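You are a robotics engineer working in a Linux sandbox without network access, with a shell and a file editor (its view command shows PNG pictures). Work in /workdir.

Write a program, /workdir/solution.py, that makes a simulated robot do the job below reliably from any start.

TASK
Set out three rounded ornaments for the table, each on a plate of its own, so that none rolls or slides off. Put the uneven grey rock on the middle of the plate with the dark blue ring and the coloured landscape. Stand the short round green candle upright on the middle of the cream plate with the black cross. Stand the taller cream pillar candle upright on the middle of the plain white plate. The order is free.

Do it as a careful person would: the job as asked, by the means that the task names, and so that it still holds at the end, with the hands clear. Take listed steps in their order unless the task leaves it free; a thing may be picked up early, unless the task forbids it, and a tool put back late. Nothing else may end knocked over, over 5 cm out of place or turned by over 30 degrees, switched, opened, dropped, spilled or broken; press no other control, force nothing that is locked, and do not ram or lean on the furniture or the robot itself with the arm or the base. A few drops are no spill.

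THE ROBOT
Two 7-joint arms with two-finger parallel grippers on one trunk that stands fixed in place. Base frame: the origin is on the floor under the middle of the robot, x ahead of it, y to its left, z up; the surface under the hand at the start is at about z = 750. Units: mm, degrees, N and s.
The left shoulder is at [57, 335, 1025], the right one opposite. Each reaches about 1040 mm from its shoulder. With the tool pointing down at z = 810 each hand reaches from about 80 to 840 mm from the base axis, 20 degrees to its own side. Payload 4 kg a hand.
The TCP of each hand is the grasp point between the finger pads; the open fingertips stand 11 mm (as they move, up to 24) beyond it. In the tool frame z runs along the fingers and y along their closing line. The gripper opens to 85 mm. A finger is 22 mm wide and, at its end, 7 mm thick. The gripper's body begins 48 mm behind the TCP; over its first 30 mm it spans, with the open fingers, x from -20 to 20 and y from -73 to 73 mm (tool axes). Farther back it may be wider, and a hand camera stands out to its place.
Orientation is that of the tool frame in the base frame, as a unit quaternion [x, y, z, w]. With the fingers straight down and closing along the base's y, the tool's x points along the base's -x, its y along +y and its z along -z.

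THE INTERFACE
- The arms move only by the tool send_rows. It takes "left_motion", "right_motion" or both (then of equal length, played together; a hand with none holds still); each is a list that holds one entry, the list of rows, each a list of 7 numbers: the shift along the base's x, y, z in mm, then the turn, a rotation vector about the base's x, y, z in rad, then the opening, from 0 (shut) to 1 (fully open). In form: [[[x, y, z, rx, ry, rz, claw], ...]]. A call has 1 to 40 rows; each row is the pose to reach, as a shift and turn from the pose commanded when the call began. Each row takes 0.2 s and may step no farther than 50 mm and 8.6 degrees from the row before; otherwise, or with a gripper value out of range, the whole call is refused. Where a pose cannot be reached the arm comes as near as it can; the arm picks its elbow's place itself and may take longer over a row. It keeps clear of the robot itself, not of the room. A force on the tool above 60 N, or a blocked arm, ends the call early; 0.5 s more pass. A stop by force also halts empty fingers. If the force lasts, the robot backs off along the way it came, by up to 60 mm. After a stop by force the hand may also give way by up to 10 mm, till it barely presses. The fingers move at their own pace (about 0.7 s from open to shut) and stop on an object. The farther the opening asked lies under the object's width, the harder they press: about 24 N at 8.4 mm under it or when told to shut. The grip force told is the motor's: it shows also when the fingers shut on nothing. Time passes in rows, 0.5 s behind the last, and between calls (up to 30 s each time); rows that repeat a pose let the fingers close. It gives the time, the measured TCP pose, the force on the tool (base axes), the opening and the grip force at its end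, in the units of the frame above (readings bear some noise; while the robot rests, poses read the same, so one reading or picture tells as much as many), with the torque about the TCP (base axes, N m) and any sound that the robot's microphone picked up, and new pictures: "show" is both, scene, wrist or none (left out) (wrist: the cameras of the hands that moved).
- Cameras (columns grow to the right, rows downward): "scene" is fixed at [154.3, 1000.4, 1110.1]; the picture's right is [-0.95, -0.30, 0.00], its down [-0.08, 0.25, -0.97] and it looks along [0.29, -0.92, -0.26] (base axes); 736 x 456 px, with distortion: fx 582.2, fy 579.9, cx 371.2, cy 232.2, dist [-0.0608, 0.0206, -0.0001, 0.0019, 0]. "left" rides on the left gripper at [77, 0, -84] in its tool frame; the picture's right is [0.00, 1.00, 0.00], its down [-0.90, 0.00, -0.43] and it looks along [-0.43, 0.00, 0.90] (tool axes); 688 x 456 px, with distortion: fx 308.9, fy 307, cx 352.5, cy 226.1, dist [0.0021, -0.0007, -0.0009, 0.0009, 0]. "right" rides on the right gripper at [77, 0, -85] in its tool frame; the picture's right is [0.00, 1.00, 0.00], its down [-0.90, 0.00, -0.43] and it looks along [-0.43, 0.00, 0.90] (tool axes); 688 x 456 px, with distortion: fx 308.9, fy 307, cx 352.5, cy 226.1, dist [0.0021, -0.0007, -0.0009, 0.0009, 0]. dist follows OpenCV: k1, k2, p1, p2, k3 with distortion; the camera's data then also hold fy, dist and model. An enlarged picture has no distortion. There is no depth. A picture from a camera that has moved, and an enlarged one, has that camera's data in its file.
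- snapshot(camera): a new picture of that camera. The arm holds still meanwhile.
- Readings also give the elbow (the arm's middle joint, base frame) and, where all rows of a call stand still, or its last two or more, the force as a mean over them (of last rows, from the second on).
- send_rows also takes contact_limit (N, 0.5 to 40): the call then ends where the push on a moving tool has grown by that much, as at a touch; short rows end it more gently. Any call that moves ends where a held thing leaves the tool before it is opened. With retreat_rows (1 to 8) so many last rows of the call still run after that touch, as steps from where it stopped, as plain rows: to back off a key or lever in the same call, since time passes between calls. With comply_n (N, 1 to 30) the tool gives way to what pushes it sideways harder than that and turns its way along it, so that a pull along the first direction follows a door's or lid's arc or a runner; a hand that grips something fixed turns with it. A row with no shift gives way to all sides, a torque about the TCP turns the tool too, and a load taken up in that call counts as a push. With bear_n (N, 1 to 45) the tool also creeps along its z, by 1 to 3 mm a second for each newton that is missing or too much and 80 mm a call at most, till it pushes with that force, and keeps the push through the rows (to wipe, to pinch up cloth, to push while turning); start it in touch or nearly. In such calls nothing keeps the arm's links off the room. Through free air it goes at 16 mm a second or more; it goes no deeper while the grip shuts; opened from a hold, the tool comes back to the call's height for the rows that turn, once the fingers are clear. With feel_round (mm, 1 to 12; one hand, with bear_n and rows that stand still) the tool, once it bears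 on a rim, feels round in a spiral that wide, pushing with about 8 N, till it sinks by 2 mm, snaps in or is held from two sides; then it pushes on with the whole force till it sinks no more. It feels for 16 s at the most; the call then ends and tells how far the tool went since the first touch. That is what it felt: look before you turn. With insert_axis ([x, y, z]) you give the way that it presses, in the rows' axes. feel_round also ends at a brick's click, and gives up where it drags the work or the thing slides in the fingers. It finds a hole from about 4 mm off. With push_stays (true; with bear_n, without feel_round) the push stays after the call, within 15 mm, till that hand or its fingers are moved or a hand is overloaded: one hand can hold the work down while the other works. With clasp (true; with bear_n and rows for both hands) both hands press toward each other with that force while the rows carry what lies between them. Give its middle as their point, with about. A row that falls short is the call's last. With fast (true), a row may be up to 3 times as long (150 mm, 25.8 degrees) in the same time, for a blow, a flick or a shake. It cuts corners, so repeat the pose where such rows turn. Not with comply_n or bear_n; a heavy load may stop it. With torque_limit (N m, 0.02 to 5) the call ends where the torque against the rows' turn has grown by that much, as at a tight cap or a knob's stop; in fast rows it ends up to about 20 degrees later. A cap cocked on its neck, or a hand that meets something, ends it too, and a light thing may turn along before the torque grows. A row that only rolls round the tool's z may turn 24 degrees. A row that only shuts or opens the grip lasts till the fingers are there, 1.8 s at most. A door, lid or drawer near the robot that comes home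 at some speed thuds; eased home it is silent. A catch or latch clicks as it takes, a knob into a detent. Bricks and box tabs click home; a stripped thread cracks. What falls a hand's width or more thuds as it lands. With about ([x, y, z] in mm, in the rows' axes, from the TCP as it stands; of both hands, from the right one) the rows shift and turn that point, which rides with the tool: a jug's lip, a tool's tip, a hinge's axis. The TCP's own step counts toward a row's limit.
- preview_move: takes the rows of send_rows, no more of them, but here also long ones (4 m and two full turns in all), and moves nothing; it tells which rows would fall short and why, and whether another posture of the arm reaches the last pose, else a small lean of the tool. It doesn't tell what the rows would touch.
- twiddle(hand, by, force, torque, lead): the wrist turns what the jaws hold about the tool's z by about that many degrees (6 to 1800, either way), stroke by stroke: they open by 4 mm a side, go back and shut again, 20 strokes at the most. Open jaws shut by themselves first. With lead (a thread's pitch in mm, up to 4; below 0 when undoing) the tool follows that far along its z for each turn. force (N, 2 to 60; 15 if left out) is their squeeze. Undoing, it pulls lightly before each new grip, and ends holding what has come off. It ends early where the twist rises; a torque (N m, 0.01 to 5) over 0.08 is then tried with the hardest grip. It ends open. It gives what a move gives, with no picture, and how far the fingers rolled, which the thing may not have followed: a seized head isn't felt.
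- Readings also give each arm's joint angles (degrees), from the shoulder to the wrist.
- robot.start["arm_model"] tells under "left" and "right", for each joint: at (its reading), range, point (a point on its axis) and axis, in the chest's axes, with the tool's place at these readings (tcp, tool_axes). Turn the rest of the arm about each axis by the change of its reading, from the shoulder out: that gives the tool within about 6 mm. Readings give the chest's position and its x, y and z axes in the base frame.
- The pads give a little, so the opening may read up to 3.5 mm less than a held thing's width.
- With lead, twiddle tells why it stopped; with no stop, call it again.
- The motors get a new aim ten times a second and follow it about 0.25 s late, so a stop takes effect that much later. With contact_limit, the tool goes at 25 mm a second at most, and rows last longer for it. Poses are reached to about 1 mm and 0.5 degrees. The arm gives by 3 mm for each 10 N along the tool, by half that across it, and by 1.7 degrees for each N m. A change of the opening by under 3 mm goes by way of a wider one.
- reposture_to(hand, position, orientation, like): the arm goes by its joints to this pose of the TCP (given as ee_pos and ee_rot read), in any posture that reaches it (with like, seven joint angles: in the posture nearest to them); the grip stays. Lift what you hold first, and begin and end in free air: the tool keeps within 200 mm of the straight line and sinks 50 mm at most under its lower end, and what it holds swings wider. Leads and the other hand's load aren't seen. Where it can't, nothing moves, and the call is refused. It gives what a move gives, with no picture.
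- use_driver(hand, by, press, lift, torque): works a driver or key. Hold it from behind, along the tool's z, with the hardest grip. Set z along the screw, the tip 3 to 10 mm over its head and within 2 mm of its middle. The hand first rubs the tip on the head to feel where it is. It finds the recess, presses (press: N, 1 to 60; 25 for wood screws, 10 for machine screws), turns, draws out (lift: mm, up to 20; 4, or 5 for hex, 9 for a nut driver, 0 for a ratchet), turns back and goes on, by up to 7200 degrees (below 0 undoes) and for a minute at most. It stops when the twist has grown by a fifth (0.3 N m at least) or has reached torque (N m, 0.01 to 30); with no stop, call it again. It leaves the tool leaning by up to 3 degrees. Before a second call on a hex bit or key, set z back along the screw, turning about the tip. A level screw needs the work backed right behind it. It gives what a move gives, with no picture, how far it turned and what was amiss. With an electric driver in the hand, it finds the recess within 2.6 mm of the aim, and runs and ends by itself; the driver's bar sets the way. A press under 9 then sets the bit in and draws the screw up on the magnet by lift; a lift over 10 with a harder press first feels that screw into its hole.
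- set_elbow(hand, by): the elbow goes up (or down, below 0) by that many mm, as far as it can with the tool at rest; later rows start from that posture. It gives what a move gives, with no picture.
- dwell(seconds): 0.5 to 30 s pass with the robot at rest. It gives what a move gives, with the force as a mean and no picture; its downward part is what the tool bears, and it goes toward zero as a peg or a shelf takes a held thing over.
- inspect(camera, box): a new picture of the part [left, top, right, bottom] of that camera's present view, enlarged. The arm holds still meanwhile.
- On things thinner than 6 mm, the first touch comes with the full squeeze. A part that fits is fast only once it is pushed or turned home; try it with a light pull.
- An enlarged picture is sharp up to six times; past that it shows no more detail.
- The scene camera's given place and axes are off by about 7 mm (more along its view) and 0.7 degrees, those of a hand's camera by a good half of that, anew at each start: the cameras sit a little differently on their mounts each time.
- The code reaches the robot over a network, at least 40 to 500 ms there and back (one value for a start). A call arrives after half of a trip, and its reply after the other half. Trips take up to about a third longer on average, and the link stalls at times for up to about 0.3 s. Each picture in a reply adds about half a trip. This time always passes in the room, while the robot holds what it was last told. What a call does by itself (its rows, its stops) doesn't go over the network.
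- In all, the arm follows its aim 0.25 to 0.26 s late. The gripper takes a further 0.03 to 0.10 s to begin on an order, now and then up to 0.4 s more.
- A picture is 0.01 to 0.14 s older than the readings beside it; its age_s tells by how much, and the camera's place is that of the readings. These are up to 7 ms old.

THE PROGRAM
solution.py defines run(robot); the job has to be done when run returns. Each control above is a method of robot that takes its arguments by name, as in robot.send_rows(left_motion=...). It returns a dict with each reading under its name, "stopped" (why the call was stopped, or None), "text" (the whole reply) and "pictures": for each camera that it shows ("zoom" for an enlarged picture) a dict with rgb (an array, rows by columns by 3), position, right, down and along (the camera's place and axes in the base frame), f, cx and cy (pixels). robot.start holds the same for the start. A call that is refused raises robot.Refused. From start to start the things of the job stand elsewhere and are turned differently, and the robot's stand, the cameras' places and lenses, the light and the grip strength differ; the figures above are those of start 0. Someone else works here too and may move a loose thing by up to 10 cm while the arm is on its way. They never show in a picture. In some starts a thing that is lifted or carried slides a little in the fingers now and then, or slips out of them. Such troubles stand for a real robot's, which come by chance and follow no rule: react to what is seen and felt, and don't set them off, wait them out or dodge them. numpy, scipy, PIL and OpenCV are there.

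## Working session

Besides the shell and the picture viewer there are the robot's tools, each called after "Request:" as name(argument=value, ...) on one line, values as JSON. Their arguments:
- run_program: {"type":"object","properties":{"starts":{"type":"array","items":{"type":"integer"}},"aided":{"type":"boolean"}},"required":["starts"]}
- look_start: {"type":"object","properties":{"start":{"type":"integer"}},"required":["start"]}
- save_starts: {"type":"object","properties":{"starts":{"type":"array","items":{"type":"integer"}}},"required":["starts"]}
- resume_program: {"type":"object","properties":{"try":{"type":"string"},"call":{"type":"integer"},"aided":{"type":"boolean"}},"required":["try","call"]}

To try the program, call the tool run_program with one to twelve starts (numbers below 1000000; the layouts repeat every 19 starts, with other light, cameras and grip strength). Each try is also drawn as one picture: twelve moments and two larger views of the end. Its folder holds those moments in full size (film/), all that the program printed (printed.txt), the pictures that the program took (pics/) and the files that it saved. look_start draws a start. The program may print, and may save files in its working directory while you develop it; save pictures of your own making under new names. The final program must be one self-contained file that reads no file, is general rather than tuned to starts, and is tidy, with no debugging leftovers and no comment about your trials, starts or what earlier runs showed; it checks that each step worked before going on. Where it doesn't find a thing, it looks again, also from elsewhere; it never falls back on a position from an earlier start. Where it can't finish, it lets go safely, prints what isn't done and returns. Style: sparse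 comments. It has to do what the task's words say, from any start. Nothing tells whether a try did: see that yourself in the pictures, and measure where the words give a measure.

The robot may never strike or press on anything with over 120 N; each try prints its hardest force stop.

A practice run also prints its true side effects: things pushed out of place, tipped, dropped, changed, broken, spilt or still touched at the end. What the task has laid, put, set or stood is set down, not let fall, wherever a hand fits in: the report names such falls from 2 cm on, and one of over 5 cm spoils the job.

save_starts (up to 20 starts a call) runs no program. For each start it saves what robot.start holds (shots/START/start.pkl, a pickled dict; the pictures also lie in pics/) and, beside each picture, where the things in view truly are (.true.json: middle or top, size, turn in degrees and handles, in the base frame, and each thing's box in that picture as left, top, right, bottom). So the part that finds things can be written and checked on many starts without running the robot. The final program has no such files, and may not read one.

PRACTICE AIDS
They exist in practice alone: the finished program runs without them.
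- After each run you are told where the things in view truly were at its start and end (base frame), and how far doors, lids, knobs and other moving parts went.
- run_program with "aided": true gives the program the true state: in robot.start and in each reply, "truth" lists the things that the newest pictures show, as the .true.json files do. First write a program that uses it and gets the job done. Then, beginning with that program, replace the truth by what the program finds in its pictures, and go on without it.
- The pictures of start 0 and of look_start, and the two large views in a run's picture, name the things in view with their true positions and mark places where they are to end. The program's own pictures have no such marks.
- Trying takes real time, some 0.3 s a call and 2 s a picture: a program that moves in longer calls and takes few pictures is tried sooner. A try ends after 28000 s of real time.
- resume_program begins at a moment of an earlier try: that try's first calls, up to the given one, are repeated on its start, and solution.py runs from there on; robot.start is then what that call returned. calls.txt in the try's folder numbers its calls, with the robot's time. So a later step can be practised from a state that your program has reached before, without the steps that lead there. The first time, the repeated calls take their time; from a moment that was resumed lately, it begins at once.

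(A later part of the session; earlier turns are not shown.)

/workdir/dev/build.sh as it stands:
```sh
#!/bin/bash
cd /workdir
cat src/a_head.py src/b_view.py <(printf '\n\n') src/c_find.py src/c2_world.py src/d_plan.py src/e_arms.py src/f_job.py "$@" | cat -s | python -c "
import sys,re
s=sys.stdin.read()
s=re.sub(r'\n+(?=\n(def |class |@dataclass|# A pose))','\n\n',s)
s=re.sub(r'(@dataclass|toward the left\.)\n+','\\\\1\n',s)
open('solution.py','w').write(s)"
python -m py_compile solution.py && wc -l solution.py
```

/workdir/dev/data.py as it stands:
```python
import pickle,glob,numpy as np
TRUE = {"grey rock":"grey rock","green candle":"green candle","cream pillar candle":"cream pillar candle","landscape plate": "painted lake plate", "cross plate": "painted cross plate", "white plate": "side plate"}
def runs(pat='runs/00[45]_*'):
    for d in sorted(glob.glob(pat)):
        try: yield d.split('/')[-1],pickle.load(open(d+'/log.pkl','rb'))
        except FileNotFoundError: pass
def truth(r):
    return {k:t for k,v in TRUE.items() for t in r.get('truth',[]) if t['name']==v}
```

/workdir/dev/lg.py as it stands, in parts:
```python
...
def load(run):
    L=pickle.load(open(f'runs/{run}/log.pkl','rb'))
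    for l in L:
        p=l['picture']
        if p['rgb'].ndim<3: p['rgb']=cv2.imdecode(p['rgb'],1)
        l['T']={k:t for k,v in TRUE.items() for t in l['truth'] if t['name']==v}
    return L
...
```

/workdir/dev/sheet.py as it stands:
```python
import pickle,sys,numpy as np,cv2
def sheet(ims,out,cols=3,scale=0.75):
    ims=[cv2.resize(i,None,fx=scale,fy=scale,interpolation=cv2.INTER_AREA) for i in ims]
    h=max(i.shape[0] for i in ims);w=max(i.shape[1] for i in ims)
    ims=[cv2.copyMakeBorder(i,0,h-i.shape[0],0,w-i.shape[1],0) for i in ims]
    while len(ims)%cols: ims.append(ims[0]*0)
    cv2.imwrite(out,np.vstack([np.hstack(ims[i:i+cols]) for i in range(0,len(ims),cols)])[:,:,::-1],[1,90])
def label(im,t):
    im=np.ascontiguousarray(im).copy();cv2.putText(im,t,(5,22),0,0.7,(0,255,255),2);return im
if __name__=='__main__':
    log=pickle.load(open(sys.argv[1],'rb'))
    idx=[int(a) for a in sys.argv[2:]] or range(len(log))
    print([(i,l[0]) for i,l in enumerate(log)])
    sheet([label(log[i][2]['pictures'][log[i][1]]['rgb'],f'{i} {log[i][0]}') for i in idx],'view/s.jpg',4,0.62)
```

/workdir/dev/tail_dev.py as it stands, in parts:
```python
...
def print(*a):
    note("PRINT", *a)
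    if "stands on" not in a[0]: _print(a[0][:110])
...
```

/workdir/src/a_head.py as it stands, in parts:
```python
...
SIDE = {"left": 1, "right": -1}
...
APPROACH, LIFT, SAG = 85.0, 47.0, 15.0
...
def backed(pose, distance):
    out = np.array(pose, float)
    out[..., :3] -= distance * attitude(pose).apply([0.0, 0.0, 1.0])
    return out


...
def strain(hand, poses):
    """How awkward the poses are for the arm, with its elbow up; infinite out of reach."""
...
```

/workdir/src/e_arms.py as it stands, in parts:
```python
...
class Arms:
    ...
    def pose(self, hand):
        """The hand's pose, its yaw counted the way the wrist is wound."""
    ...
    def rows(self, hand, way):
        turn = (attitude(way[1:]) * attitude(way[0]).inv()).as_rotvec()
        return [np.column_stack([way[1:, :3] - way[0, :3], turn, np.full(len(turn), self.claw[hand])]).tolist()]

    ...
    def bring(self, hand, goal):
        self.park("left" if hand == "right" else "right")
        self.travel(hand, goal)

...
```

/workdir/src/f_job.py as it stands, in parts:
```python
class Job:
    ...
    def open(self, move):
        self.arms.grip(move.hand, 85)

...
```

```bash
cd /workdir; dev/build.sh; grep -c "truth" solution.py; cut -c1-190 runs/009_start20/notes.txt | head -120
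```

```text
965 solution.py
0
[22] search grey rock [ 834.6 -402.3  773.5] yaw 47 rise 90 m 0.85 s 1.00 ERR 1.7 true yaw -121.0 tilt 0 views 0
[22] search green candle [729.3 200.9 773. ] yaw 0 rise 90 m 1.00 s 1.00 ERR 1.0 true yaw 106.0 tilt 0 views 3
[22] search cream pillar candle [299.6 497.2 800. ] yaw 0 rise 90 m 0.72 s 1.00 ERR 0.9 true yaw -168.0 tilt 0 views 1
[22] search landscape plate [ 396.5 -189.9  759. ] yaw 0 rise 90 m 1.00 s 0.99 ERR 0.5 true yaw 3.0 tilt 0 views 3
[22] search cross plate [ 717.4 -174.1  759. ] yaw 3 rise 90 m 1.00 s 0.81 ERR 1.0 true yaw 4.0 tilt 0 views 2
[22] search white plate [404.   81.9 760.5] yaw 0 rise 90 m 1.00 s 1.00 ERR 2.0 true yaw -89.0 tilt 0 views 2
[35] see 8 cream pillar candle [299.  497.8 800. ] yaw 0 rise 90 m 1.00 s 1.00 ERR 1.0 true yaw -168.0 tilt 0
[35] lay 53.22472149027454 [299. 498. 828. -25. -30.   0.] [411. 374. 786.  71.  60.   0.]
[42] see 9 cream pillar candle [299.  498.6 800. ] yaw 0 rise 90 m 0.77 s 1.00 ERR 1.2 true yaw -168.0 tilt 0
[49] grip left 0 71.9
[49] route [489. 556. 875.  23.  15.   0.] aside 180 lift 47
[67] lower True [-0.3 -0.5 -0.7  0.1  0.4 -0.2] 71.9
[68] grip left 85 85.3
[77] see 11 green candle [729.  200.8 773. ] yaw 0 rise 90 m 1.00 s 1.00 ERR 0.8 true yaw 106.0 tilt 0
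[77] lay 45.2978281131998 [ 729.  201.  777. -101.  -20.    0.] [696. 121. 783. -18.  70.   0.]
[87] see 12 green candle [729.4 200.4 773. ] yaw 0 rise 90 m 1.00 s 1.00 ERR 0.6 true yaw 106.0 tilt 0
[94] grip left 0 67.2
[94] route [713. 161. 830. -60.  25.   0.] aside 0 lift 47
[111] lower True [ 0.6  0.4  0.6  0.2  0.2 -0. ] 67.2
[112] grip left 85 85.2
[114] PRELUDE END
[138] search grey rock [ 835.1 -401.8  773.5] yaw 47 rise 90 m 0.85 s 1.00 ERR 2.1 true yaw -121.0 tilt 0 views 0
[138] search green candle [698.9 120.8 783. ] yaw 163 rise 0 m 1.00 s 1.00 ERR 0.2 true yaw -108.0 tilt 90 views 0
[138] search cream pillar candle [419.3 400.8 786. ] yaw 70 rise 0 m 0.87 s 1.00 ERR 4.4 true yaw -19.0 tilt 90 views 0
[138] search landscape plate [ 394.9 -190.   759. ] yaw 0 rise 90 m 1.00 s 0.81 ERR 1.1 true yaw 3.0 tilt 0 views 2
[138] search cross plate [ 717.4 -174.   759. ] yaw 3 rise 90 m 1.00 s 0.86 ERR 1.0 true yaw 4.0 tilt 0 views 3
[138] search white plate [402.8  82.3 760.5] yaw 0 rise 90 m 1.00 s 1.00 ERR 0.9 true yaw -89.0 tilt 0 views 2
[149] see 22 grey rock [ 835.1 -402.9  773.5] yaw 45 rise 90 m 0.86 s 1.00 ERR 2.3 true yaw -121.0 tilt 0
[149] plan grey rock landscape plate right 46 [ 833. -405.  779.   45.   25.    0.] [ 395. -193.  797.   83.   25.    0.] 0.1s
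[153] PRINT The grey rock: the right hand fell short.
[155] see 23 grey rock [ 834.4 -402.9  773.5] yaw 45 rise 90 m 0.86 s 1.00 ERR 1.7 true yaw -121.0 tilt 0
[155] plan grey rock landscape plate right 45 [ 833. -405.  779.   45.   25.    0.] [ 395. -193.  797.   83.   25.    0.] 0.2s
[159] PRINT The grey rock: the right hand fell short.
[162] see 24 grey rock [ 835.1 -402.5  773.5] yaw 45 rise 90 m 0.86 s 1.00 ERR 2.2 true yaw -121.0 tilt 0
[162] plan grey rock landscape plate right 45 [ 833. -404.  779.   45.   25.    0.] [ 395. -193.  797.   83.   25.    0.] 0.1s
[166] PRINT The grey rock: the right hand fell short.
[168] see 25 grey rock [ 834.7 -403.   773.5] yaw 45 rise 90 m 0.86 s 1.00 ERR 2.0 true yaw -121.0 tilt 0
[168] plan grey rock landscape plate right 45 [ 833. -405.  779.   45.   25.    0.] [ 395. -193.  797.   83.   25.    0.] 0.2s
[172] PRINT The grey rock: the right hand fell short.
[175] see 26 grey rock [ 834.6 -402.9  773.5] yaw 45 rise 90 m 0.86 s 1.00 ERR 1.8 true yaw -121.0 tilt 0
[175] plan grey rock landscape plate right 45 [ 833. -405.  779.   45.   25.    0.] [ 395. -193.  797.   83.   25.    0.] 0.2s
[178] PRINT The grey rock: the right hand fell short.
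[181] see 27 grey rock [ 834.6 -403.   773.5] yaw 45 rise 90 m 0.86 s 1.00 ERR 1.8 true yaw -121.0 tilt 0
[181] plan grey rock landscape plate right 45 [ 833. -405.  779.   45.   25.    0.] [ 395. -193.  797.   83.   25.    0.] 0.1s
[184] PRINT The grey rock: the right hand fell short.
[188] see 28 grey rock [ 834.9 -402.6  773.5] yaw 45 rise 90 m 0.86 s 1.00 ERR 2.0 true yaw -121.0 tilt 0
[188] plan grey rock landscape plate right 45 [ 833. -404.  779.   45.   25.    0.] [ 395. -193.  797.   83.   25.    0.] 0.1s
[191] PRINT The grey rock: the right hand fell short.
[195] see 29 grey rock [ 834.9 -402.9  773.5] yaw 45 rise 90 m 0.86 s 1.00 ERR 2.1 true yaw -121.0 tilt 0
[195] plan grey rock landscape plate right 45 [ 833. -405.  779.   45.   25.    0.] [ 395. -193.  797.   83.   25.    0.] 0.1s
[198] PRINT The grey rock: the right hand fell short.
[202] see 30 grey rock [ 834.6 -402.6  773.5] yaw 45 rise 90 m 0.86 s 1.00 ERR 1.7 true yaw -121.0 tilt 0
[209] see 31 green candle [700.5 119.6 783. ] yaw 162 rise 0 m 0.76 s 1.00 ERR 2.1 true yaw -108.0 tilt 90
[211] see 32 green candle [696.2 121.1 783. ] yaw 160 rise 0 m 0.99 s 0.49 ERR 2.8 true yaw -108.0 tilt 90
[211] plan green candle cross plate right 66 [695. 121. 783. 160. -35.   0.] [ 717. -174.  792.   13.   55.    0.] 0.1s
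[224] see 33 green candle [702.7 117.7 783. ] yaw 153 rise 0 m 0.92 s 1.00 ERR 5.0 true yaw -108.0 tilt 90
[224] plan green candle cross plate right 69 [702. 118. 783. 153. -40.   0.] [ 717. -174.  792.   13.   50.    0.] 0.1s
[226] see 34 green candle [703.1 116.2 783. ] yaw 147 rise 0 m 0.90 s 1.00 ERR 6.4 true yaw -108.0 tilt 90
[233] grip right 0 69.8
[233] route [530. -38. 849.  83.   5.   0.] aside 180 lift 57
[248] see 36 cross plate MISSED {'name': 'painted cross plate', 'centre': [717.0, -175.0, 759.0], 'size': [253.0, 230.0, 18.0], 'yaw': 4.0, 'tilt': 0, 'foot_top_z': [750.0, 768.0]}
[250] see 37 cross plate MISSED {'name': 'painted cross plate', 'centre': [717.0, -175.0, 759.0], 'size': [253.0, 230.0, 18.0], 'yaw': 4.0, 'tilt': 0, 'foot_top_z': [750.0, 768.0]}
[252] see 38 cross plate MISSED {'name': 'painted cross plate', 'centre': [717.0, -175.0, 759.0], 'size': [253.0, 230.0, 18.0], 'yaw': 4.0, 'tilt': 0, 'foot_top_z': [750.0, 768.0]}
[252] route [530. -38. 839.  83.   5.   0.] aside 180 lift 47
[271] lower True [ 0.7  0.5  0.9 -0.1  0.1  0.4] 69.8
[273] grip right 85 85.0
[275] PRINT The green candle: it could not be centred over its plate.
[302] search green candle [697.  119.4 783. ] yaw 158 rise 0 m 1.00 s 1.00 ERR 0.4 true yaw -111.0 tilt 90 views 0
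[302] search cross plate [ 718.5 -174.9  759. ] yaw 3 rise 90 m 1.00 s 1.00 ERR 1.5 true yaw 4.0 tilt 0 views 2
[310] see 47 green candle [698.2 118.7 783. ] yaw 158 rise 0 m 0.77 s 1.00 ERR 1.2 true yaw -111.0 tilt 90
[312] see 48 green candle MISSED {'name': 'green candle', 'centre': [697.0, 119.0, 784.0], 'size': [68.0, 68.0, 52.0], 'yaw': -111.0, 'tilt': 90, 'foot_top_z': [738.0, 829.0]}
[319] see 49 green candle [698.7 117.7 783. ] yaw 160 rise 0 m 0.95 s 1.00 ERR 2.2 true yaw -111.0 tilt 90
[319] plan green candle cross plate right 72 [698. 118. 783. 160. -35.   0.] [ 719. -175.  792.   13.   55.    0.] 0.1s
[325] PRINT The green candle: the right hand fell short.
[333] see 50 green candle [698.1 118.4 783. ] yaw 158 rise 0 m 0.77 s 1.00 ERR 1.3 true yaw -111.0 tilt 90
[335] see 51 green candle [694.3 119.3 783. ] yaw 157 rise 0 m 0.98 s 0.49 ERR 2.7 true yaw -111.0 tilt 90
[335] plan green candle cross plate right 70 [693. 120. 783. 157. -35.   0.] [ 719. -175.  792.   13.   55.    0.] 0.1s
[347] see 52 green candle [701.1 116.4 783. ] yaw 155 rise 0 m 0.97 s 1.00 ERR 4.8 true yaw -111.0 tilt 90
[347] plan green candle cross plate right 72 [700. 117. 783. 155. -40.   0.] [ 719. -175.  792.   13.   50.    0.] 0.1s
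[349] see 53 green candle [701.1 116.  783. ] yaw 148 rise 0 m 0.94 s 1.00 ERR 5.1 true yaw -111.0 tilt 90
[356] grip right 0 67.5
[356] route [590. -37. 849.  84.   5.   0.] aside 120 lift 57
[372] see 55 cross plate MISSED {'name': 'painted cross plate', 'centre': [717.0, -175.0, 759.0], 'size': [253.0, 230.0, 18.0], 'yaw': 4.0, 'tilt': 0, 'foot_top_z': [750.0, 768.0]}
[374] see 56 cross plate MISSED {'name': 'painted cross plate', 'centre': [717.0, -175.0, 759.0], 'size': [253.0, 230.0, 18.0], 'yaw': 4.0, 'tilt': 0, 'foot_top_z': [750.0, 768.0]}
[376] see 57 cross plate MISSED {'name': 'painted cross plate', 'centre': [717.0, -175.0, 759.0], 'size': [253.0, 230.0, 18.0], 'yaw': 4.0, 'tilt': 0, 'foot_top_z': [750.0, 768.0]}
[376] route [589. -37. 839.  84.   5.  -0.] aside 120 lift 47
[396] lower True [0.5 1.  0.  0.  0.  0. ] 67.5
[397] grip right 85 84.9
[399] PRINT The green candle: it could not be centred over its plate.
[425] search green candle [696.1 117.2 783. ] yaw 155 rise 0 m 1.00 s 1.00 ERR 0.2 true yaw -114.0 tilt 90 views 0
[425] search cross plate [ 717.6 -174.1  759. ] yaw 3 rise 90 m 1.00 s 0.81 ERR 1.1 true yaw 4.0 tilt 0 views 2
[433] see 66 green candle [696.9 116.  783. ] yaw 155 rise 0 m 0.77 s 1.00 ERR 1.3 true yaw -114.0 tilt 90
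[435] see 67 green candle [693.  117.6 783. ] yaw 155 rise 0 m 0.99 s 0.47 ERR 3.1 true yaw -114.0 tilt 90
[435] plan green candle cross plate right 73 [692. 118. 783. 155. -25.  -5.] [ 718. -174.  792.   13.   65.   -0.] 0.1s
[447] see 68 green candle [698.2 115.6 783. ] yaw 155 rise 0 m 1.00 s 1.00 ERR 2.6 true yaw -114.0 tilt 90
[454] grip right 0 67.8
[454] route [648. -33. 849.  84.  20.  -2.] aside 60 lift 57
[469] see 70 cross plate MISSED {'name': 'painted cross plate', 'centre': [717.0, -175.0, 759.0], 'size': [253.0, 230.0, 18.0], 'yaw': 4.0, 'tilt': 0, 'foot_top_z': [750.0, 768.0]}
[471] see 71 cross plate MISSED {'name': 'painted cross plate', 'centre': [717.0, -175.0, 759.0], 'size': [253.0, 230.0, 18.0], 'yaw': 4.0, 'tilt': 0, 'foot_top_z': [750.0, 768.0]}
[474] see 72 cross plate MISSED {'name': 'painted cross plate', 'centre': [717.0, -175.0, 759.0], 'size': [253.0, 230.0, 18.0], 'yaw': 4.0, 'tilt': 0, 'foot_top_z': [750.0, 768.0]}
[474] route [648. -33. 839.  84.  20.  -3.] aside 60 lift 47
[493] lower True [-0.6  1.5  1.6 -0.   0.1  0. ] 67.5
[494] grip right 85 85.3
[496] PRINT The green candle: it could not be centred over its plate.
[521] search green candle [695.6 118.2 783. ] yaw 158 rise 0 m 1.00 s 1.00 ERR 0.7 true yaw -114.0 tilt 90 views 0
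[521] search cross plate [ 717.4 -174.1  759. ] yaw 3 rise 90 m 1.00 s 0.86 ERR 1.0 true yaw 4.0 tilt 0 views 3
[529] see 81 green candle [696.4 117.4 783. ] yaw 157 rise 0 m 0.77 s 1.00 ERR 1.5 true yaw -114.0 tilt 90
[532] see 82 green candle MISSED {'name': 'green candle', 'centre': [695.0, 118.0, 784.0], 'size': [68.0, 68.0, 52.0], 'yaw': -114.0, 'tilt': 90, 'foot_top_z': [738.0, 829.0]}
[539] see 83 green candle [697.6 116.7 783. ] yaw 157 rise 0 m 0.91 s 1.00 ERR 2.9 true yaw -114.0 tilt 90
[539] plan green candle cross plate right 73 [697. 117. 783. -23.  50.   0.] [ 717. -174.  792.  -92.  -40.    0.] 0.1s
[545] see 84 green candle [696.7 117.4 783. ] yaw 157 rise 0 m 0.97 s 1.00 ERR 1.8 true yaw -114.0 tilt 90
[553] grip right 0 67.2
[553] route [707. -28. 849. -57.   5.   0.] aside 0 lift 57
[565] see 86 cross plate [ 713.4 -160.9  759. ] yaw 17 rise 90 m 0.79 s 0.26 ERR 14.5 true yaw 4.0 tilt 0
[566] see 87 cross plate MISSED {'name': 'painted cross plate', 'centre': [717.0, -175.0, 759.0], 'size': [253.0, 230.0, 18.0], 'yaw': 4.0, 'tilt': 0, 'foot_top_z': [750.0, 768.0]}
[569] see 88 cross plate MISSED {'name': 'painted cross plate', 'centre': [717.0, -175.0, 759.0], 'size': [253.0, 230.0, 18.0], 'yaw': 4.0, 'tilt': 0, 'foot_top_z': [750.0, 768.0]}
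[571] see 89 cross plate MISSED {'name': 'painted cross plate', 'centre': [717.0, -175.0, 759.0], 'size': [253.0, 230.0, 18.0], 'yaw': 4.0, 'tilt': 0, 'foot_top_z': [750.0, 768.0]}
[571] route [705. -22. 839. -57.   5.   0.] aside 0 lift 47
[587] lower True [ 0.4 -0.5  1.5  0.1 -0.2  0.1] 67.2
[588] grip right 85 85.3
```

Request:
run_program(starts=[101,103,104,106])

```text
start 101: the program ran to its end; ended at 199 s after 109 calls; force stops 0; side effects: none; picture: runs/010_start101/film.png
truly, at the start (base frame, mm): grey rock middle [893.0, -477.0, 773.0], turned -73.0 degrees; painted lake plate middle [482.0, -332.0, 759.0], turned 173.0 degrees; green candle middle [917.0, 137.0, 776.0], turned 52.0 degrees; painted cross plate middle [902.0, -230.0, 759.0], turned 105.0 degrees; cream pillar candle middle [418.0, 223.0, 804.0], turned -147.0 degrees; side plate middle [490.0, 15.0, 760.0], turned 23.0 degrees; smoked plastic grounds cup middle [409.0, -721.0, 778.0], turned 172.0 degrees; mug middle [700.0, 350.0, 797.0], turned -160.0 degrees; black coffee scoop middle [520.0, -730.0, 756.0], turned 142.0 degrees; paper towel middle [571.0, -634.0, 753.0], its own corners [[688.0, -604.0, 752.0], [492.0, -555.0, 760.0], [460.0, -665.0, 751.0], [664.0, -715.0, 751.0]], 93% lying open; black chamber stand middle [588.0, -664.0, 786.0], turned 180.0 degrees; teaspoon middle [640.0, 480.0, 757.0], turned -10.0 degrees
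truly, at the end (base frame, mm): grey rock middle [483.0, -334.0, 791.0], turned 1.0 degrees; painted lake plate middle [482.0, -332.0, 759.0], turned 173.0 degrees; green candle middle [902.0, -230.0, 794.0], turned 24.0 degrees; painted cross plate middle [902.0, -230.0, 759.0], turned 105.0 degrees; cream pillar candle middle [490.0, 15.0, 810.0], turned -167.0 degrees; side plate middle [490.0, 15.0, 760.0], turned 23.0 degrees; smoked plastic grounds cup middle [409.0, -721.0, 778.0], turned 172.0 degrees; paper towel middle [571.0, -634.0, 753.0], its own corners [[688.0, -604.0, 752.0], [492.0, -555.0, 760.0], [460.0, -665.0, 751.0], [664.0, -715.0, 751.0]], 93% lying open; teaspoon middle [640.0, 480.0, 757.0], turned -10.0 degrees; black chamber stand middle [588.0, -664.0, 786.0], turned 180.0 degrees; black coffee scoop middle [520.0, -730.0, 756.0], turned 142.0 degrees; bamboo stirring paddle middle [627.0, -646.0, 772.0], turned 142.0 degrees; mug middle [700.0, 350.0, 797.0], turned -160.0 degrees
truly, parts that move: gas knob turns from 0 (shut) to 120 (open) degrees: 0 at the start, 0 to 0 on the way, 0 at the end; igniter button slides from 0 (shut) to 4 (open) mm: -0 at the start, -0 to -0 on the way, -0 at the end; dial turns from 0 (shut) to 355 (open) degrees: 0 at the start, 0 to 0 on the way, 0 at the end
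The grey rock stands on the landscape plate.
The green candle stands on the cross plate.
The cream pillar candle stands on the white plate.

start 103: the program ran to its end; ended at 202 s after 91 calls; force stops 0; side effects: none; picture: runs/010_start103/film.png
truly, at the start (base frame, mm): grey rock middle [837.0, -388.0, 773.0], turned -63.0 degrees; painted lake plate middle [468.0, -346.0, 759.0], turned -174.0 degrees; green candle middle [732.0, 206.0, 776.0], turned -59.0 degrees; painted cross plate middle [790.0, -82.0, 759.0], turned -36.0 degrees; cream pillar candle middle [407.0, 444.0, 804.0], turned 49.0 degrees; side plate middle [423.0, 83.0, 760.0], turned -135.0 degrees; smoked plastic grounds cup middle [409.0, -721.0, 778.0], turned 172.0 degrees; black coffee scoop middle [520.0, -730.0, 756.0], turned 142.0 degrees; black chamber stand middle [588.0, -664.0, 786.0], turned 180.0 degrees; paper towel middle [571.0, -634.0, 753.0], its own corners [[688.0, -604.0, 752.0], [492.0, -555.0, 760.0], [460.0, -665.0, 751.0], [664.0, -715.0, 751.0]], 93% lying open; bamboo stirring paddle middle [627.0, -646.0, 772.0], turned 142.0 degrees; mug middle [700.0, 350.0, 797.0], turned -160.0 degrees; igniter button middle [737.0, -598.0, 795.0], slid to -0.0 (shut 0.0, open 4.0); teaspoon middle [640.0, 480.0, 757.0], turned -10.0 degrees; butane burner middle [743.0, -565.0, 792.0], turned 171.0 degrees
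truly, at the end (base frame, mm): grey rock middle [469.0, -350.0, 791.0], turned -2.0 degrees; painted lake plate middle [468.0, -346.0, 759.0], turned -174.0 degrees; green candle middle [789.0, -81.0, 794.0], turned -57.0 degrees; painted cross plate middle [790.0, -82.0, 759.0], turned -36.0 degrees; cream pillar candle middle [422.0, 84.0, 810.0], turned -8.0 degrees; side plate middle [423.0, 83.0, 760.0], turned -135.0 degrees; smoked plastic grounds cup middle [409.0, -721.0, 778.0], turned 172.0 degrees; paper towel middle [571.0, -634.0, 753.0], its own corners [[688.0, -604.0, 752.0], [492.0, -555.0, 760.0], [460.0, -665.0, 751.0], [664.0, -715.0, 751.0]], 93% lying open; teaspoon middle [640.0, 480.0, 757.0], turned -10.0 degrees; black chamber stand middle [588.0, -664.0, 786.0], turned 180.0 degrees; bamboo stirring paddle middle [627.0, -646.0, 772.0], turned 142.0 degrees; black coffee scoop middle [520.0, -730.0, 756.0], turned 142.0 degrees; mug middle [700.0, 350.0, 797.0], turned -160.0 degrees
truly, parts that move: igniter button slides from 0 (shut) to 4 (open) mm: -0 at the start, -0 to -0 on the way, -0 at the end; gas knob turns from 0 (shut) to 120 (open) degrees: 0 at the start, 0 to 0 on the way, 0 at the end; dial turns from 0 (shut) to 355 (open) degrees: 0 at the start, 0 to 0 on the way, 0 at the end
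The grey rock stands on the landscape plate.
The green candle stands on the cross plate.
The cream pillar candle stands on the white plate.

start 104: the program ran to its end; ended at 160 s after 89 calls; force stops 0; side effects: none; picture: runs/010_start104/film.png
truly, at the start (base frame, mm): grey rock middle [691.0, -357.0, 773.0], turned -36.0 degrees; painted lake plate middle [421.0, -349.0, 759.0], turned 108.0 degrees; green candle middle [567.0, 209.0, 776.0], turned 17.0 degrees; painted cross plate middle [855.0, 56.0, 759.0], turned 95.0 degrees; cream pillar candle middle [385.0, 316.0, 804.0], turned -30.0 degrees; side plate middle [376.0, 39.0, 760.0], turned 178.0 degrees; smoked plastic grounds cup middle [409.0, -721.0, 778.0], turned 172.0 degrees; black coffee scoop middle [520.0, -730.0, 756.0], turned 142.0 degrees; paper towel middle [571.0, -633.0, 753.0], its own corners [[688.0, -604.0, 752.0], [492.0, -555.0, 760.0], [461.0, -665.0, 751.0], [664.0, -715.0, 751.0]], 93% lying open; black chamber stand middle [588.0, -664.0, 786.0], turned -180.0 degrees; bamboo stirring paddle middle [627.0, -646.0, 772.0], turned 142.0 degrees; mug middle [700.0, 350.0, 797.0], turned -160.0 degrees
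truly, at the end (base frame, mm): grey rock middle [419.0, -349.0, 791.0], turned 15.0 degrees; painted lake plate middle [421.0, -349.0, 759.0], turned 108.0 degrees; green candle middle [856.0, 56.0, 794.0], turned 11.0 degrees; painted cross plate middle [855.0, 56.0, 759.0], turned 95.0 degrees; cream pillar candle middle [376.0, 39.0, 810.0], turned -70.0 degrees; side plate middle [376.0, 39.0, 760.0], turned 178.0 degrees; smoked plastic grounds cup middle [409.0, -721.0, 778.0], turned 172.0 degrees; paper towel middle [571.0, -633.0, 753.0], its own corners [[688.0, -604.0, 752.0], [492.0, -555.0, 760.0], [461.0, -665.0, 751.0], [664.0, -715.0, 751.0]], 93% lying open; teaspoon middle [640.0, 480.0, 757.0], turned -10.0 degrees; black chamber stand middle [588.0, -664.0, 786.0], turned -180.0 degrees; bamboo stirring paddle middle [627.0, -646.0, 772.0], turned 142.0 degrees; black coffee scoop middle [520.0, -730.0, 756.0], turned 142.0 degrees; mug middle [700.0, 350.0, 797.0], turned -160.0 degrees
truly, parts that move: gas knob turns from 0 (shut) to 120 (open) degrees: 0 at the start, 0 to 0 on the way, 0 at the end; igniter button slides from 0 (shut) to 4 (open) mm: -0 at the start, -0 to -0 on the way, -0 at the end
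The grey rock stands on the landscape plate.
The green candle stands on the cross plate.
The cream pillar candle stands on the white plate.

start 106: the program ran to its end; ended at 159 s after 90 calls; force stops 0; side effects: none; picture: runs/010_start106/film.png
truly, at the start (base frame, mm): grey rock middle [527.0, -505.0, 773.0], turned 142.0 degrees; painted lake plate middle [377.0, -278.0, 759.0], turned 132.0 degrees; green candle middle [721.0, 183.0, 776.0], turned -53.0 degrees; painted cross plate middle [771.0, -125.0, 759.0], turned 118.0 degrees; cream pillar candle middle [351.0, 371.0, 804.0], turned -152.0 degrees; side plate middle [404.0, 39.0, 760.0], turned 109.0 degrees; mug middle [650.0, 350.0, 797.0], turned -160.0 degrees; gas knob middle [698.0, -528.0, 789.0], turned to 0.0 degrees (shut 0.0, open 120.0); butane burner middle [693.0, -565.0, 792.0], turned 171.0 degrees; igniter button middle [687.0, -597.0, 795.0], slid to -0.0 (shut 0.0, open 4.0); teaspoon middle [590.0, 480.0, 757.0], turned -10.0 degrees; bamboo stirring paddle middle [577.0, -646.0, 772.0], turned 142.0 degrees; paper towel middle [521.0, -634.0, 753.0], its own corners [[638.0, -604.0, 752.0], [442.0, -555.0, 760.0], [410.0, -665.0, 751.0], [614.0, -715.0, 751.0]], 93% lying open; mug middle [800.0, 330.0, 797.0], turned 150.0 degrees; black chamber stand middle [538.0, -664.0, 786.0], turned 180.0 degrees
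truly, at the end (base frame, mm): grey rock middle [376.0, -276.0, 791.0], turned 132.0 degrees; painted lake plate middle [377.0, -278.0, 759.0], turned 132.0 degrees; green candle middle [771.0, -125.0, 794.0], turned -75.0 degrees; painted cross plate middle [771.0, -125.0, 759.0], turned 118.0 degrees; cream pillar candle middle [403.0, 41.0, 810.0], turned 159.0 degrees; side plate middle [404.0, 39.0, 760.0], turned 109.0 degrees; teaspoon middle [590.0, 480.0, 757.0], turned -10.0 degrees; paper towel middle [521.0, -634.0, 753.0], its own corners [[638.0, -604.0, 752.0], [442.0, -555.0, 760.0], [410.0, -665.0, 751.0], [614.0, -715.0, 751.0]], 93% lying open; bamboo stirring paddle middle [577.0, -646.0, 772.0], turned 142.0 degrees; mug middle [650.0, 350.0, 797.0], turned -160.0 degrees; black chamber stand middle [538.0, -664.0, 786.0], turned 180.0 degrees; smoked plastic grounds cup middle [359.0, -721.0, 778.0], turned 172.0 degrees; black coffee scoop middle [470.0, -730.0, 756.0], turned 142.0 degrees; gas knob middle [698.0, -528.0, 789.0], turned to 0.0 degrees (shut 0.0, open 120.0); igniter button middle [687.0, -597.0, 795.0], slid to -0.0 (shut 0.0, open 4.0)
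truly, parts that move: gas knob turns from 0 (shut) to 120 (open) degrees: 0 at the start, 0 to 0 on the way, 0 at the end; igniter button slides from 0 (shut) to 4 (open) mm: -0 at the start, -0 to -0 on the way, -0 at the end; dial turns from 0 (shut) to 355 (open) degrees: 0 at the start, 0 to 0 on the way, 0 at the end
The grey rock stands on the landscape plate.
The green candle stands on the cross plate.
The cream pillar candle stands on the white plate.
```

```bash
cd /workdir; cp solution.py dev/good_v1.py; ls runs/009_start20; sed -n 60,110p runs/009_start20/calls.txt | cut -c1-260; cat dev/kin.py | head -70
```

```text
calls.txt
film
film.png
log.pkl
notes.txt
pics
printed.txt
solution.py
60 137.7 s snapshot
61 137.9 s snapshot
62 146.8 s send_rows
63 149.1 s send_rows
64 149.2 s snapshot
65 151.8 s send_rows
66 153.1 s send_rows
67 155.1 s send_rows
68 155.3 s snapshot
69 157.6 s send_rows
70 158.9 s send_rows
71 160.0 s send_rows
72 162.2 s send_rows
73 162.4 s snapshot
74 164.6 s send_rows
75 165.7 s send_rows
76 167.8 s send_rows
77 167.9 s snapshot
78 170.2 s send_rows
79 171.5 s send_rows
80 172.6 s send_rows
81 174.8 s send_rows
82 175.0 s snapshot
83 177.3 s send_rows
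84 178.5 s send_rows
85 180.6 s send_rows
86 180.7 s snapshot
87 182.9 s send_rows
88 184.2 s send_rows
89 185.3 s send_rows
90 187.6 s send_rows
91 187.7 s snapshot
92 190.0 s send_rows
93 191.4 s send_rows
94 192.5 s send_rows
95 194.7 s send_rows
96 195.0 s snapshot
97 197.3 s send_rows
98 198.5 s send_rows
99 199.6 s send_rows
100 201.9 s send_rows
101 202.1 s snapshot
102 205.6 s send_rows
103 208.8 s send_rows
104 209.0 s snapshot
105 211.3 s send_rows
106 211.5 s snapshot
107 214.2 s send_rows
108 219.4 s send_rows
109 221.7 s send_rows
110 223.5 s send_rows
import pickle,numpy as np
from scipy.spatial.transform import Rotation as Rot
from scipy.optimize import least_squares
d=pickle.load(open('shots/0/start.pkl','rb'))
def fk(m,q):
    R=np.eye(3);t=np.zeros(3);pts=[]
    for a,p,q0,qi in zip(m['axis'],m['point'],m['at'],q):
        a=np.array(a);p=np.array(p)
        pts.append(R@p+t)
        r=Rot.from_rotvec(a/np.linalg.norm(a)*np.radians(qi-q0)).as_matrix()
        t=t+R@(p-r@p);R=R@r
    return R@m['tcp']+t,R@np.array(m['tool_axes']).T,np.array(pts)
if __name__=='__main__':
  np.set_printoptions(precision=2,suppress=True)
  for h in ['left','right']:
    m=d['arm_model'][h]
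    for q in ([0,0,0,0,0,0,0],[0,30,0,80,0,70,0],[0,30,0,80,0,70,90],[20,30,0,80,0,70,0]):
        p,R,pts=fk(m,q);print(h,q,p,R[:,0],R[:,2],pts[3],pts[5])
  for s in range(19):
    d=pickle.load(open(f'shots/{s}/start.pkl','rb'))
    o=[]
    for h in ['left','right']:
        R=Rot.from_quat(d[h+'_ee_rot']).as_matrix();c=d['pictures'][h]
        o+=[R.T@(c['position']-d[h+'_ee_pos']),R.T@c['along']]
    print(s,d['left_joint angles'],d['right_joint angles'],*o,d['pictures']['left']['f'])
```

```bash
cd /workdir; cat > dev/probe1.py <<'EOF'


def run(robot):
    np.set_printoptions(precision=1, suppress=True, linewidth=200)
    arms = Arms(robot)
    arms.now = robot.dwell(seconds=0.5)
    for h in SIDE:
        print(h, arms.pose(h), arms.now[h + "_joint angles"], arms.now[h + "_elbow"])
    m = robot.start.get("arm_model")
    print(m and m["right"]["range"])
    goal = backed(np.array([833., -405, 779, 45, 25, 0]), APPROACH)
    print("goal", goal, strain("right", goal[None]))
    p = robot.preview_move(right_motion=arms.rows("right", np.array([arms.pose("right"), goal])))
    print({k: v for k, v in p.items() if k != "pictures"})
    try:
        arms.bring("right", goal)
    except Trouble as t:
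        print(t)
    h = "right"
    print(h, arms.pose(h), arms.now[h + "_joint angles"], arms.now[h + "_elbow"])
    print(arms.now["text"])
EOF
dev/build.sh dev/probe1.py
```

```text
986 solution.py
```

Request:
resume_program(try="009_start20", call=64, aided=true)

```text
start 20: the program ran to its end; ended at 155 s after 4 calls; force stops 0; side effects: candle tipped; green candle tipped; picture: runs/011_start20/film.png
truly, at the start (base frame, mm): grey rock middle [833.0, -402.0, 773.0], turned -121.0 degrees; painted lake plate middle [396.0, -190.0, 759.0], turned 3.0 degrees; green candle middle [729.0, 200.0, 776.0], turned 106.0 degrees; painted cross plate middle [717.0, -175.0, 759.0], turned 4.0 degrees; cream pillar candle middle [300.0, 498.0, 804.0], turned -168.0 degrees; side plate middle [402.0, 82.0, 760.0], turned -89.0 degrees; smoked plastic grounds cup middle [359.0, -671.0, 778.0], turned 172.0 degrees; mug middle [650.0, 400.0, 797.0], turned -160.0 degrees; black coffee scoop middle [470.0, -680.0, 756.0], turned 142.0 degrees; black chamber stand middle [538.0, -614.0, 786.0], turned -180.0 degrees; paper towel middle [521.0, -583.0, 753.0], its own corners [[638.0, -554.0, 752.0], [442.0, -505.0, 760.0], [411.0, -615.0, 751.0], [614.0, -665.0, 751.0]], 93% lying open; bamboo stirring paddle middle [577.0, -596.0, 772.0], turned 142.0 degrees; mug middle [800.0, 380.0, 797.0], turned 150.0 degrees; teaspoon middle [590.0, 530.0, 757.0], turned -10.0 degrees
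truly, at the end (base frame, mm): grey rock middle [833.0, -402.0, 773.0], turned -121.0 degrees; painted lake plate middle [396.0, -190.0, 759.0], turned 3.0 degrees; green candle middle [699.0, 121.0, 784.0], turned -108.0 degrees; painted cross plate middle [717.0, -175.0, 759.0], turned 4.0 degrees; cream pillar candle middle [417.0, 397.0, 786.0], turned -19.0 degrees; side plate middle [402.0, 82.0, 760.0], turned -89.0 degrees; gas knob middle [699.0, -478.0, 789.0], turned to 0.0 degrees (shut 0.0, open 120.0); glass brewing chamber middle [839.0, -646.0, 979.0], turned 174.0 degrees; butane burner middle [693.0, -515.0, 792.0], turned 171.0 degrees; igniter button middle [688.0, -547.0, 795.0], slid to -0.0 (shut 0.0, open 4.0); glass siphon pot middle [863.0, -649.0, 850.0], turned 174.0 degrees; bamboo stirring paddle middle [577.0, -596.0, 772.0], turned 142.0 degrees; black chamber stand middle [538.0, -614.0, 786.0], turned -180.0 degrees; paper towel middle [521.0, -583.0, 753.0], its own corners [[638.0, -554.0, 752.0], [442.0, -505.0, 760.0], [411.0, -615.0, 751.0], [614.0, -665.0, 751.0]], 93% lying open; mug middle [650.0, 400.0, 797.0], turned -160.0 degrees; teaspoon middle [590.0, 530.0, 757.0], turned -10.0 degrees
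truly, parts that move: igniter button slides from 0 (shut) to 4 (open) mm: -0 at the start, -0 to -0 on the way, -0 at the end; gas knob turns from 0 (shut) to 120 (open) degrees: 0 at the start, 0 to 0 on the way, 0 at the end
7.0, 789.0]], 'moves': 'turns', 'axis': [0.16, 0.99, 0.0], 'pivot': [698.0, -484.0, 789.0], 'now': 0.0, 'shut_open': [0.0, 120.0]}, {'name': 'butane burner', 'centre': [693.0, -515.0, 792.0], 'size': [83.0, 83.0, 83.0], 'yaw': 171.0, 'tilt': 0, 'foot_top_z': [750.0, 833.0]}, {'name': 'glass siphon pot', 'centre': [863.0, -649.0, 850.0], 'size': [146.0, 113.0, 201.0], 'yaw': 174.0, 'tilt': 0, 'foot_top_z': [750.0, 951.0], 'handles': [[922.0, -655.0, 835.0]]}, {'name': 'bamboo stirring paddle', 'centre': [577.0, -596.0, 772.0], 'size': [163.0, 27.0, 5.0], 'yaw': 142.0, 'tilt': 0, 'foot_top_z': [770.0, 775.0]}, {'name': 'mug', 'centre': [650.0, 400.0, 797.0], 'size': [116.0, 78.0, 95.0], 'yaw': -160.0, 'tilt': 0, 'foot_top_z': [750.0, 845.0], 'handles': [[600.0, 382.0, 805.0]]}, {'name': 'teaspoon', 'centre': [590.0, 530.0, 757.0], 'size': [140.0, 29.0, 14.0], 'yaw': -10.0, 'tilt': 0, 'foot_top_z': [750.0, 764.0], 'handles': [[571.0, 533.0, 757.0]]}, {'name': 'black chamber stand', 'centre': [538.0, -614.0, 786.0], 'size': [92.0, 91.0, 70.0], 'yaw': -180.0, 'tilt': 0, 'foot_top_z': [751.0, 821.0]}, {'name': 'paper towel', 'centre': [521.0, -583.0, 753.0], 'corners': [[614.0, -665.0, 751.0], [638.0, -554.0, 752.0], [442.0, -505.0, 760.0], [411.0, -615.0, 751.0]], 'top_z': 763.0, 'own_corners': [[638.0, -554.0, 752.0], [442.0, -505.0, 760.0], [411.0, -615.0, 751.0], [614.0, -665.0, 751.0]], 'lies_open': 0.93}]}
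the right hand fell short
right [ 800.3 -416.6  966.5   26.4   22.1   -0.3] [-175.3, -68.6, -90.3, 39.8, -95.4, 95.2, 59.8] [451.4, -285.8, 1172.9]
time: 154.4
left_ee_pos: [379.1, 441.9, 1080.1]
left_ee_rot: [0.996, -0.004, 0.086, 0.0]
left_ft_force: [0.3, -0.3, -0.2]
left_torque: [-0.01, 0.01, -0.01]
left_gripper_width: 85.1
left_grasp_force: 0.0
left_joint angles: [-130.3, 3.7, -108.4, 102.3, -0.3, 69.7, 22.6]
left_elbow: [36.5, 336.6, 1444.6]
right_ee_pos: [800.3, -416.6, 966.5]
right_ee_rot: [0.955, 0.225, 0.187, -0.041]
right_ft_force: [-0.5, 0.4, -0.1]
right_torque: [0.02, -0.02, -0.01]
right_gripper_width: 85.0
right_grasp_force: 0.0
right_joint angles: [-175.3, -68.6, -90.3, 39.8, -95.4, 95.2, 59.8]
right_elbow: [451.4, -285.8, 1172.9]
right hand out of reach, approached as far as the arm can: row 3 (row 3: joint 1 at its end (1 is at the shoulder); short by 38.0 mm and 6.0 degrees)
right joints allow a turn about the tool's z of: [230.0, -110.0]
chest position: [0.0, -0.2, 1024.8]
chest axes: [[1.0, 0.0, 0.0], [0.0, 1.0, 0.0], [0.0, 0.0, 1.0]]
```

```bash
cd /workdir; cut -c1-420 runs/011_start20/printed.txt | head -12; python - <<'EOF'
import pickle,numpy as np
np.set_printoptions(precision=2,suppress=True,linewidth=200)
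d=pickle.load(open('shots/0/start.pkl','rb'))
for h in ('left','right'):
    m=d['arm_model'][h]
    for k in m: print(h,k,np.array(m[k]))
for s in range(19):
    d=pickle.load(open(f'shots/{s}/start.pkl','rb'))
    print(s,d['left_joint angles'],d['right_joint angles'],d['left_ee_pos'],d['right_ee_pos'], d['chest position'])
EOF
```

```text
left [ 379.1  441.9 1080.1   -0.5    9.9    0. ] [-130.3, 3.7, -108.4, 102.3, -0.3, 69.7, 22.6] [36.5, 336.6, 1444.6]
right [ 787.3 -398.9 1026.5   -5.2   17.4   -0. ] [-175.2, -55.0, -128.9, 32.9, -45.2, 84.9, 15.3] [404.7, -288.5, 1262.9]
[[-175.0, 175.0], [-126.0, 126.0], [-175.0, 175.0], [2.0, 145.0], [-175.0, 175.0], [-117.0, 117.0], [-175.0, 175.0]]
goal [ 807.6 -430.4  856.    45.    25.     0. ] [4.1]
{'stopped': None, 'text': 'right hand would fall short: row 1 (row 1: joint 1 at its end (1 is at the shoulder); short by 49.0 mm and 13.0 degrees; another posture of the arm reaches the last pose)', 'right hand would fall short': 'row 1 (row 1: joint 1 at its end (1 is at the shoulder); short by 49.0 mm and 13.0 degrees; another posture of the arm reaches the last pose)', 'truth': [{'name': 'grey rock', 'centre': [8
the right hand fell short
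right [ 800.3 -416.6  966.5   26.4   22.1   -0.3] [-175.3, -68.6, -90.3, 39.8, -95.4, 95.2, 59.8] [451.4, -285.8, 1172.9]
time: 154.4
left_ee_pos: [379.1, 441.9, 1080.1]
left_ee_rot: [0.996, -0.004, 0.086, 0.0]
left_ft_force: [0.3, -0.3, -0.2]
left_torque: [-0.01, 0.01, -0.01]
left at [-31.37  26.14 -59.49  89.37  22.94  77.69 149.5 ]
left range [[-175.  175.]
 [-126.  126.]
 [-175.  175.]
 [   2.  145.]
 [-175.  175.]
 [-117.  117.]
 [-175.  175.]]
left point [[  60.   330.  -128.4]
 [  57.2  334.6    0. ]
 [ 133.   388.3  188.9]
 [ 209.6  431.2  380.1]
 [ 382.6  322.5  338. ]
 [ 471.6  269.8  315.3]
 [ 471.5  269.9  147.9]]
left axis [[ 0.    0.   -1.  ]
 [-0.52  0.85  0.  ]
 [ 0.38  0.23  0.9 ]
 [ 0.4   0.84 -0.38]
 [ 0.84 -0.5  -0.21]
 [ 0.51  0.86  0.  ]
 [ 0.    0.   -1.  ]]
left slides [False False False False False False False]
left tcp [471.6 270.1   5.8]
left tool_axes [[-1.  0. -0.]
 [ 0.  1.  0.]
 [ 0.  0. -1.]]
right at [-24.23  31.28 -64.    79.78  27.91  85.76 141.68]
right range [[-175.  175.]
 [-126.  126.]
 [-175.  175.]
 [   2.  145.]
 [-175.  175.]
 [-117.  117.]
 [-175.  175.]]
right point [[  60.  -330.  -128.4]
 [  57.8 -334.9    0. ]
 [ 154.8 -385.5  179.8]
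 [ 251.  -425.8  362.6]
 [ 411.  -292.6  350.5]
 [ 493.9 -227.   342.8]
 [ 494.  -226.8  175.4]]
right axis [[ 0.    0.    1.  ]
 [ 0.41  0.91  0.  ]
 [-0.47  0.21 -0.85]
 [-0.52  0.72  0.47]
 [-0.78 -0.62  0.07]
 [-0.62  0.79 -0.  ]
 [-0.   -0.    1.  ]]
right slides [False False False False False False False]
right tcp [ 494.2 -226.7   33.3]
right tool_axes [[-1.  0. -0.]
 [ 0.  1.  0.]
 [ 0.  0. -1.]]
0 [-31.4, 26.1, -59.5, 89.4, 22.9, 77.7, 149.5] [-24.2, 31.3, -64.0, 79.8, 27.9, 85.8, 141.7] [471.9, 269.9, 1030.8] [494.1, -227.1, 1058.2] [-0.1, 0.1, 1024.8]
1 [-5.0, 30.9, -40.1, 79.9, 19.9, 76.4, 144.3] [-36.9, 24.7, 10.0, 85.5, -4.4, 70.1, -132.5] [515.7, 171.3, 1006.5] [402.7, -654.0, 989.7] [0.1, 0.1, 1024.7]
2 [-10.4, 24.7, -35.2, 87.4, 14.6, 72.5, 153.3] [-23.7, 33.6, -60.3, 89.1, 30.0, 74.8, 139.4] [494.0, 225.8, 1006.8] [493.7, -227.5, 989.7] [-0.1, 0.0, 1024.8]
3 [-27.5, 24.0, -57.3, 79.1, 20.1, 87.5, 151.7] [-35.9, 23.9, 10.8, 83.3, -4.5, 73.3, -132.9] [477.0, 259.6, 1090.4] [404.9, -651.4, 1008.6] [-0.1, -0.0, 1024.8]
4 [-33.6, 31.0, -60.4, 82.0, 26.8, 82.4, 153.4] [-32.4, 5.7, 9.2, 98.3, -0.9, 76.1, -138.2] [507.7, 308.7, 1040.3] [325.1, -555.9, 1058.0] [-0.0, -0.2, 1024.7]
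5 [-3.2, 16.7, -36.8, 86.4, 10.0, 80.3, 145.9] [-48.5, 5.0, 1.1, 95.6, -0.1, 79.4, -130.3] [429.7, 164.0, 1067.4] [285.1, -592.4, 1077.1] [0.1, -0.2, 1024.9]
6 [3.7, 32.7, -33.1, 75.5, 17.6, 76.9, 143.4] [-45.6, 39.5, -87.9, 93.7, 39.6, 85.8, 134.8] [526.8, 133.3, 1001.7] [453.4, -300.0, 1025.0] [0.1, -0.0, 1024.7]
7 [-29.9, 18.7, -50.4, 82.7, 14.4, 85.2, 159.8] [-7.4, 31.3, -45.1, 77.6, 22.0, 79.9, 142.7] [461.3, 287.1, 1090.9] [515.3, -172.7, 1024.0] [0.2, -0.0, 1024.9]
8 [-11.1, 27.5, -40.1, 86.4, 18.2, 72.7, 148.8] [-34.6, 24.1, 15.6, 83.3, -6.6, 73.5, -129.1] [500.1, 211.7, 999.1] [394.7, -662.8, 1008.4] [-0.0, 0.1, 1024.9]
9 [-1.5, 14.4, -31.7, 86.9, 7.6, 80.9, 149.5] [-26.6, 30.4, -61.7, 86.2, 27.0, 79.4, 143.2] [425.1, 175.2, 1074.6] [487.1, -241.4, 1026.6] [-0.1, 0.2, 1024.7]
10 [-12.0, 31.4, -47.5, 83.4, 23.4, 75.4, 142.8] [-38.5, 22.6, 15.4, 77.5, -5.9, 80.7, -126.2] [508.2, 192.5, 1000.3] [372.6, -682.3, 1051.7] [-0.0, 0.1, 1024.7]
11 [9.2, 18.9, -26.0, 83.2, 8.3, 79.8, 144.6] [-27.4, 29.9, -62.8, 84.8, 26.7, 81.4, 143.7] [441.2, 129.5, 1059.6] [485.8, -243.7, 1039.2] [0.0, -0.0, 1024.7]
12 [3.1, 16.9, -29.8, 86.7, 8.5, 78.7, 146.5] [-18.6, 29.8, -54.3, 81.8, 24.1, 80.7, 144.0] [433.2, 154.0, 1057.9] [498.8, -215.5, 1034.8] [0.1, -0.0, 1024.8]
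13 [4.3, 17.8, -30.8, 82.5, 9.1, 82.1, 145.0] [-41.4, 30.8, -79.3, 83.3, 30.2, 90.2, 144.0] [437.4, 142.0, 1075.1] [461.4, -287.3, 1084.9] [0.0, -0.0, 1025.0]
14 [-15.2, 39.0, -61.3, 82.5, 34.2, 78.6, 132.7] [-40.2, 32.9, -80.1, 85.0, 32.4, 88.8, 141.2] [514.3, 175.6, 987.0] [465.2, -281.0, 1069.3] [-0.1, 0.1, 1024.8]
15 [-6.7, 22.8, -29.8, 84.3, 11.4, 76.0, 156.1] [-9.4, 17.7, -44.5, 87.8, 12.5, 79.6, 144.0] [494.6, 225.0, 1030.0] [427.2, -170.1, 1062.2] [0.2, -0.1, 1024.6]
16 [-3.1, 28.5, -34.5, 80.1, 16.1, 76.4, 148.1] [28.8, 36.4, 53.1, 78.5, -28.9, 79.1, -155.9] [512.8, 179.4, 1014.5] [569.9, -335.2, 988.1] [0.1, -0.0, 1024.8]
17 [-1.9, 12.6, -29.7, 87.1, 6.3, 81.9, 151.9] [-28.1, 29.2, -63.0, 83.9, 26.0, 82.6, 144.7] [420.3, 186.4, 1083.2] [484.5, -246.9, 1048.2] [0.1, 0.1, 1024.7]
18 [-1.0, 31.3, -38.1, 75.0, 19.0, 80.0, 143.8] [-41.2, 38.1, -83.9, 90.8, 38.0, 85.5, 135.5] [521.8, 152.3, 1024.4] [464.4, -282.2, 1029.9] [-0.1, -0.0, 1024.7]
```

```bash
cd /workdir; cat dev/lg.py; cat dev/sub.py; dev/build.sh; python -W ignore dev/lg.py 009_start20 31 32 33 34 36 37 48 49
```

```text
import sys,time,pickle,glob;sys.path.insert(0,'dev')
for f in ['a_head','b_view','c_find','c2_world']: exec(open(f'src/{f}.py').read())
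from data import TRUE
from sheet import sheet,label
cv2.setNumThreads(1)
np.set_printoptions(precision=1,suppress=True,linewidth=200)
def load(run):
    L=pickle.load(open(f'runs/{run}/log.pkl','rb'))
    for l in L:
        p=l['picture']
        if p['rgb'].ndim<3: p['rgb']=cv2.imdecode(p['rgb'],1)
        l['T']={k:t for k,v in TRUE.items() for t in l['truth'] if t['name']==v}
    return L
def mkv(l,m=None): return View(l['hand'],l['picture'],l['width'],l['mount'] if m is None else m)
def tthing(n,t):
    ly=n in BEVEL and 45<t['tilt']<135
    return Thing(np.array([*t['centre'][:2],t['foot_top_z'][0]+centre_height(n,0 if ly else 90)]),t['yaw'],0 if ly else 90)
def draw(l,m=None,cue=None):
    v=mkv(l,m);im=l['picture']['rgb'].copy() if cue is None else np.repeat((v.cue[cue]*255*(.5+.5*v.free)).astype(np.uint8)[...,None],3,2)
    for n,t in l['T'].items():
        for p in v.project(v.outline(model(n,tthing(n,t)))[0]): cv2.circle(im,tuple(p.round().astype(int)),1,(0,255,255),-1)
    for n,ok,th in l['tags']:
        for p in v.project(v.outline(model(n,Thing(**th)))[0]): cv2.circle(im,tuple(p.round().astype(int)),1,(255,0,255) if ok else (255,0,0),-1)
    return im
if __name__=='__main__':
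    L=load(sys.argv[1]);idx=[int(a) for a in sys.argv[2:]] or range(len(L))
    sheet([label(draw(L[i]),str(i)) for i in idx],'view/s.jpg',min(len(idx),3 if len(idx)<10 else 4),0.9 if len(idx)<10 else .62)
def sub(p,*pairs):
    s=open(p).read()
    for a,b in pairs:
        assert a in s,(p,a)
        s=s.replace(a,b)
    open(p,'w').write(s)
def between(p,a,b,new):
    s=open(p).read();i=s.index(a);j=s.index(b,i) if b else len(s)
    open(p,'w').write(s[:i]+new+s[j:])
965 solution.py
```

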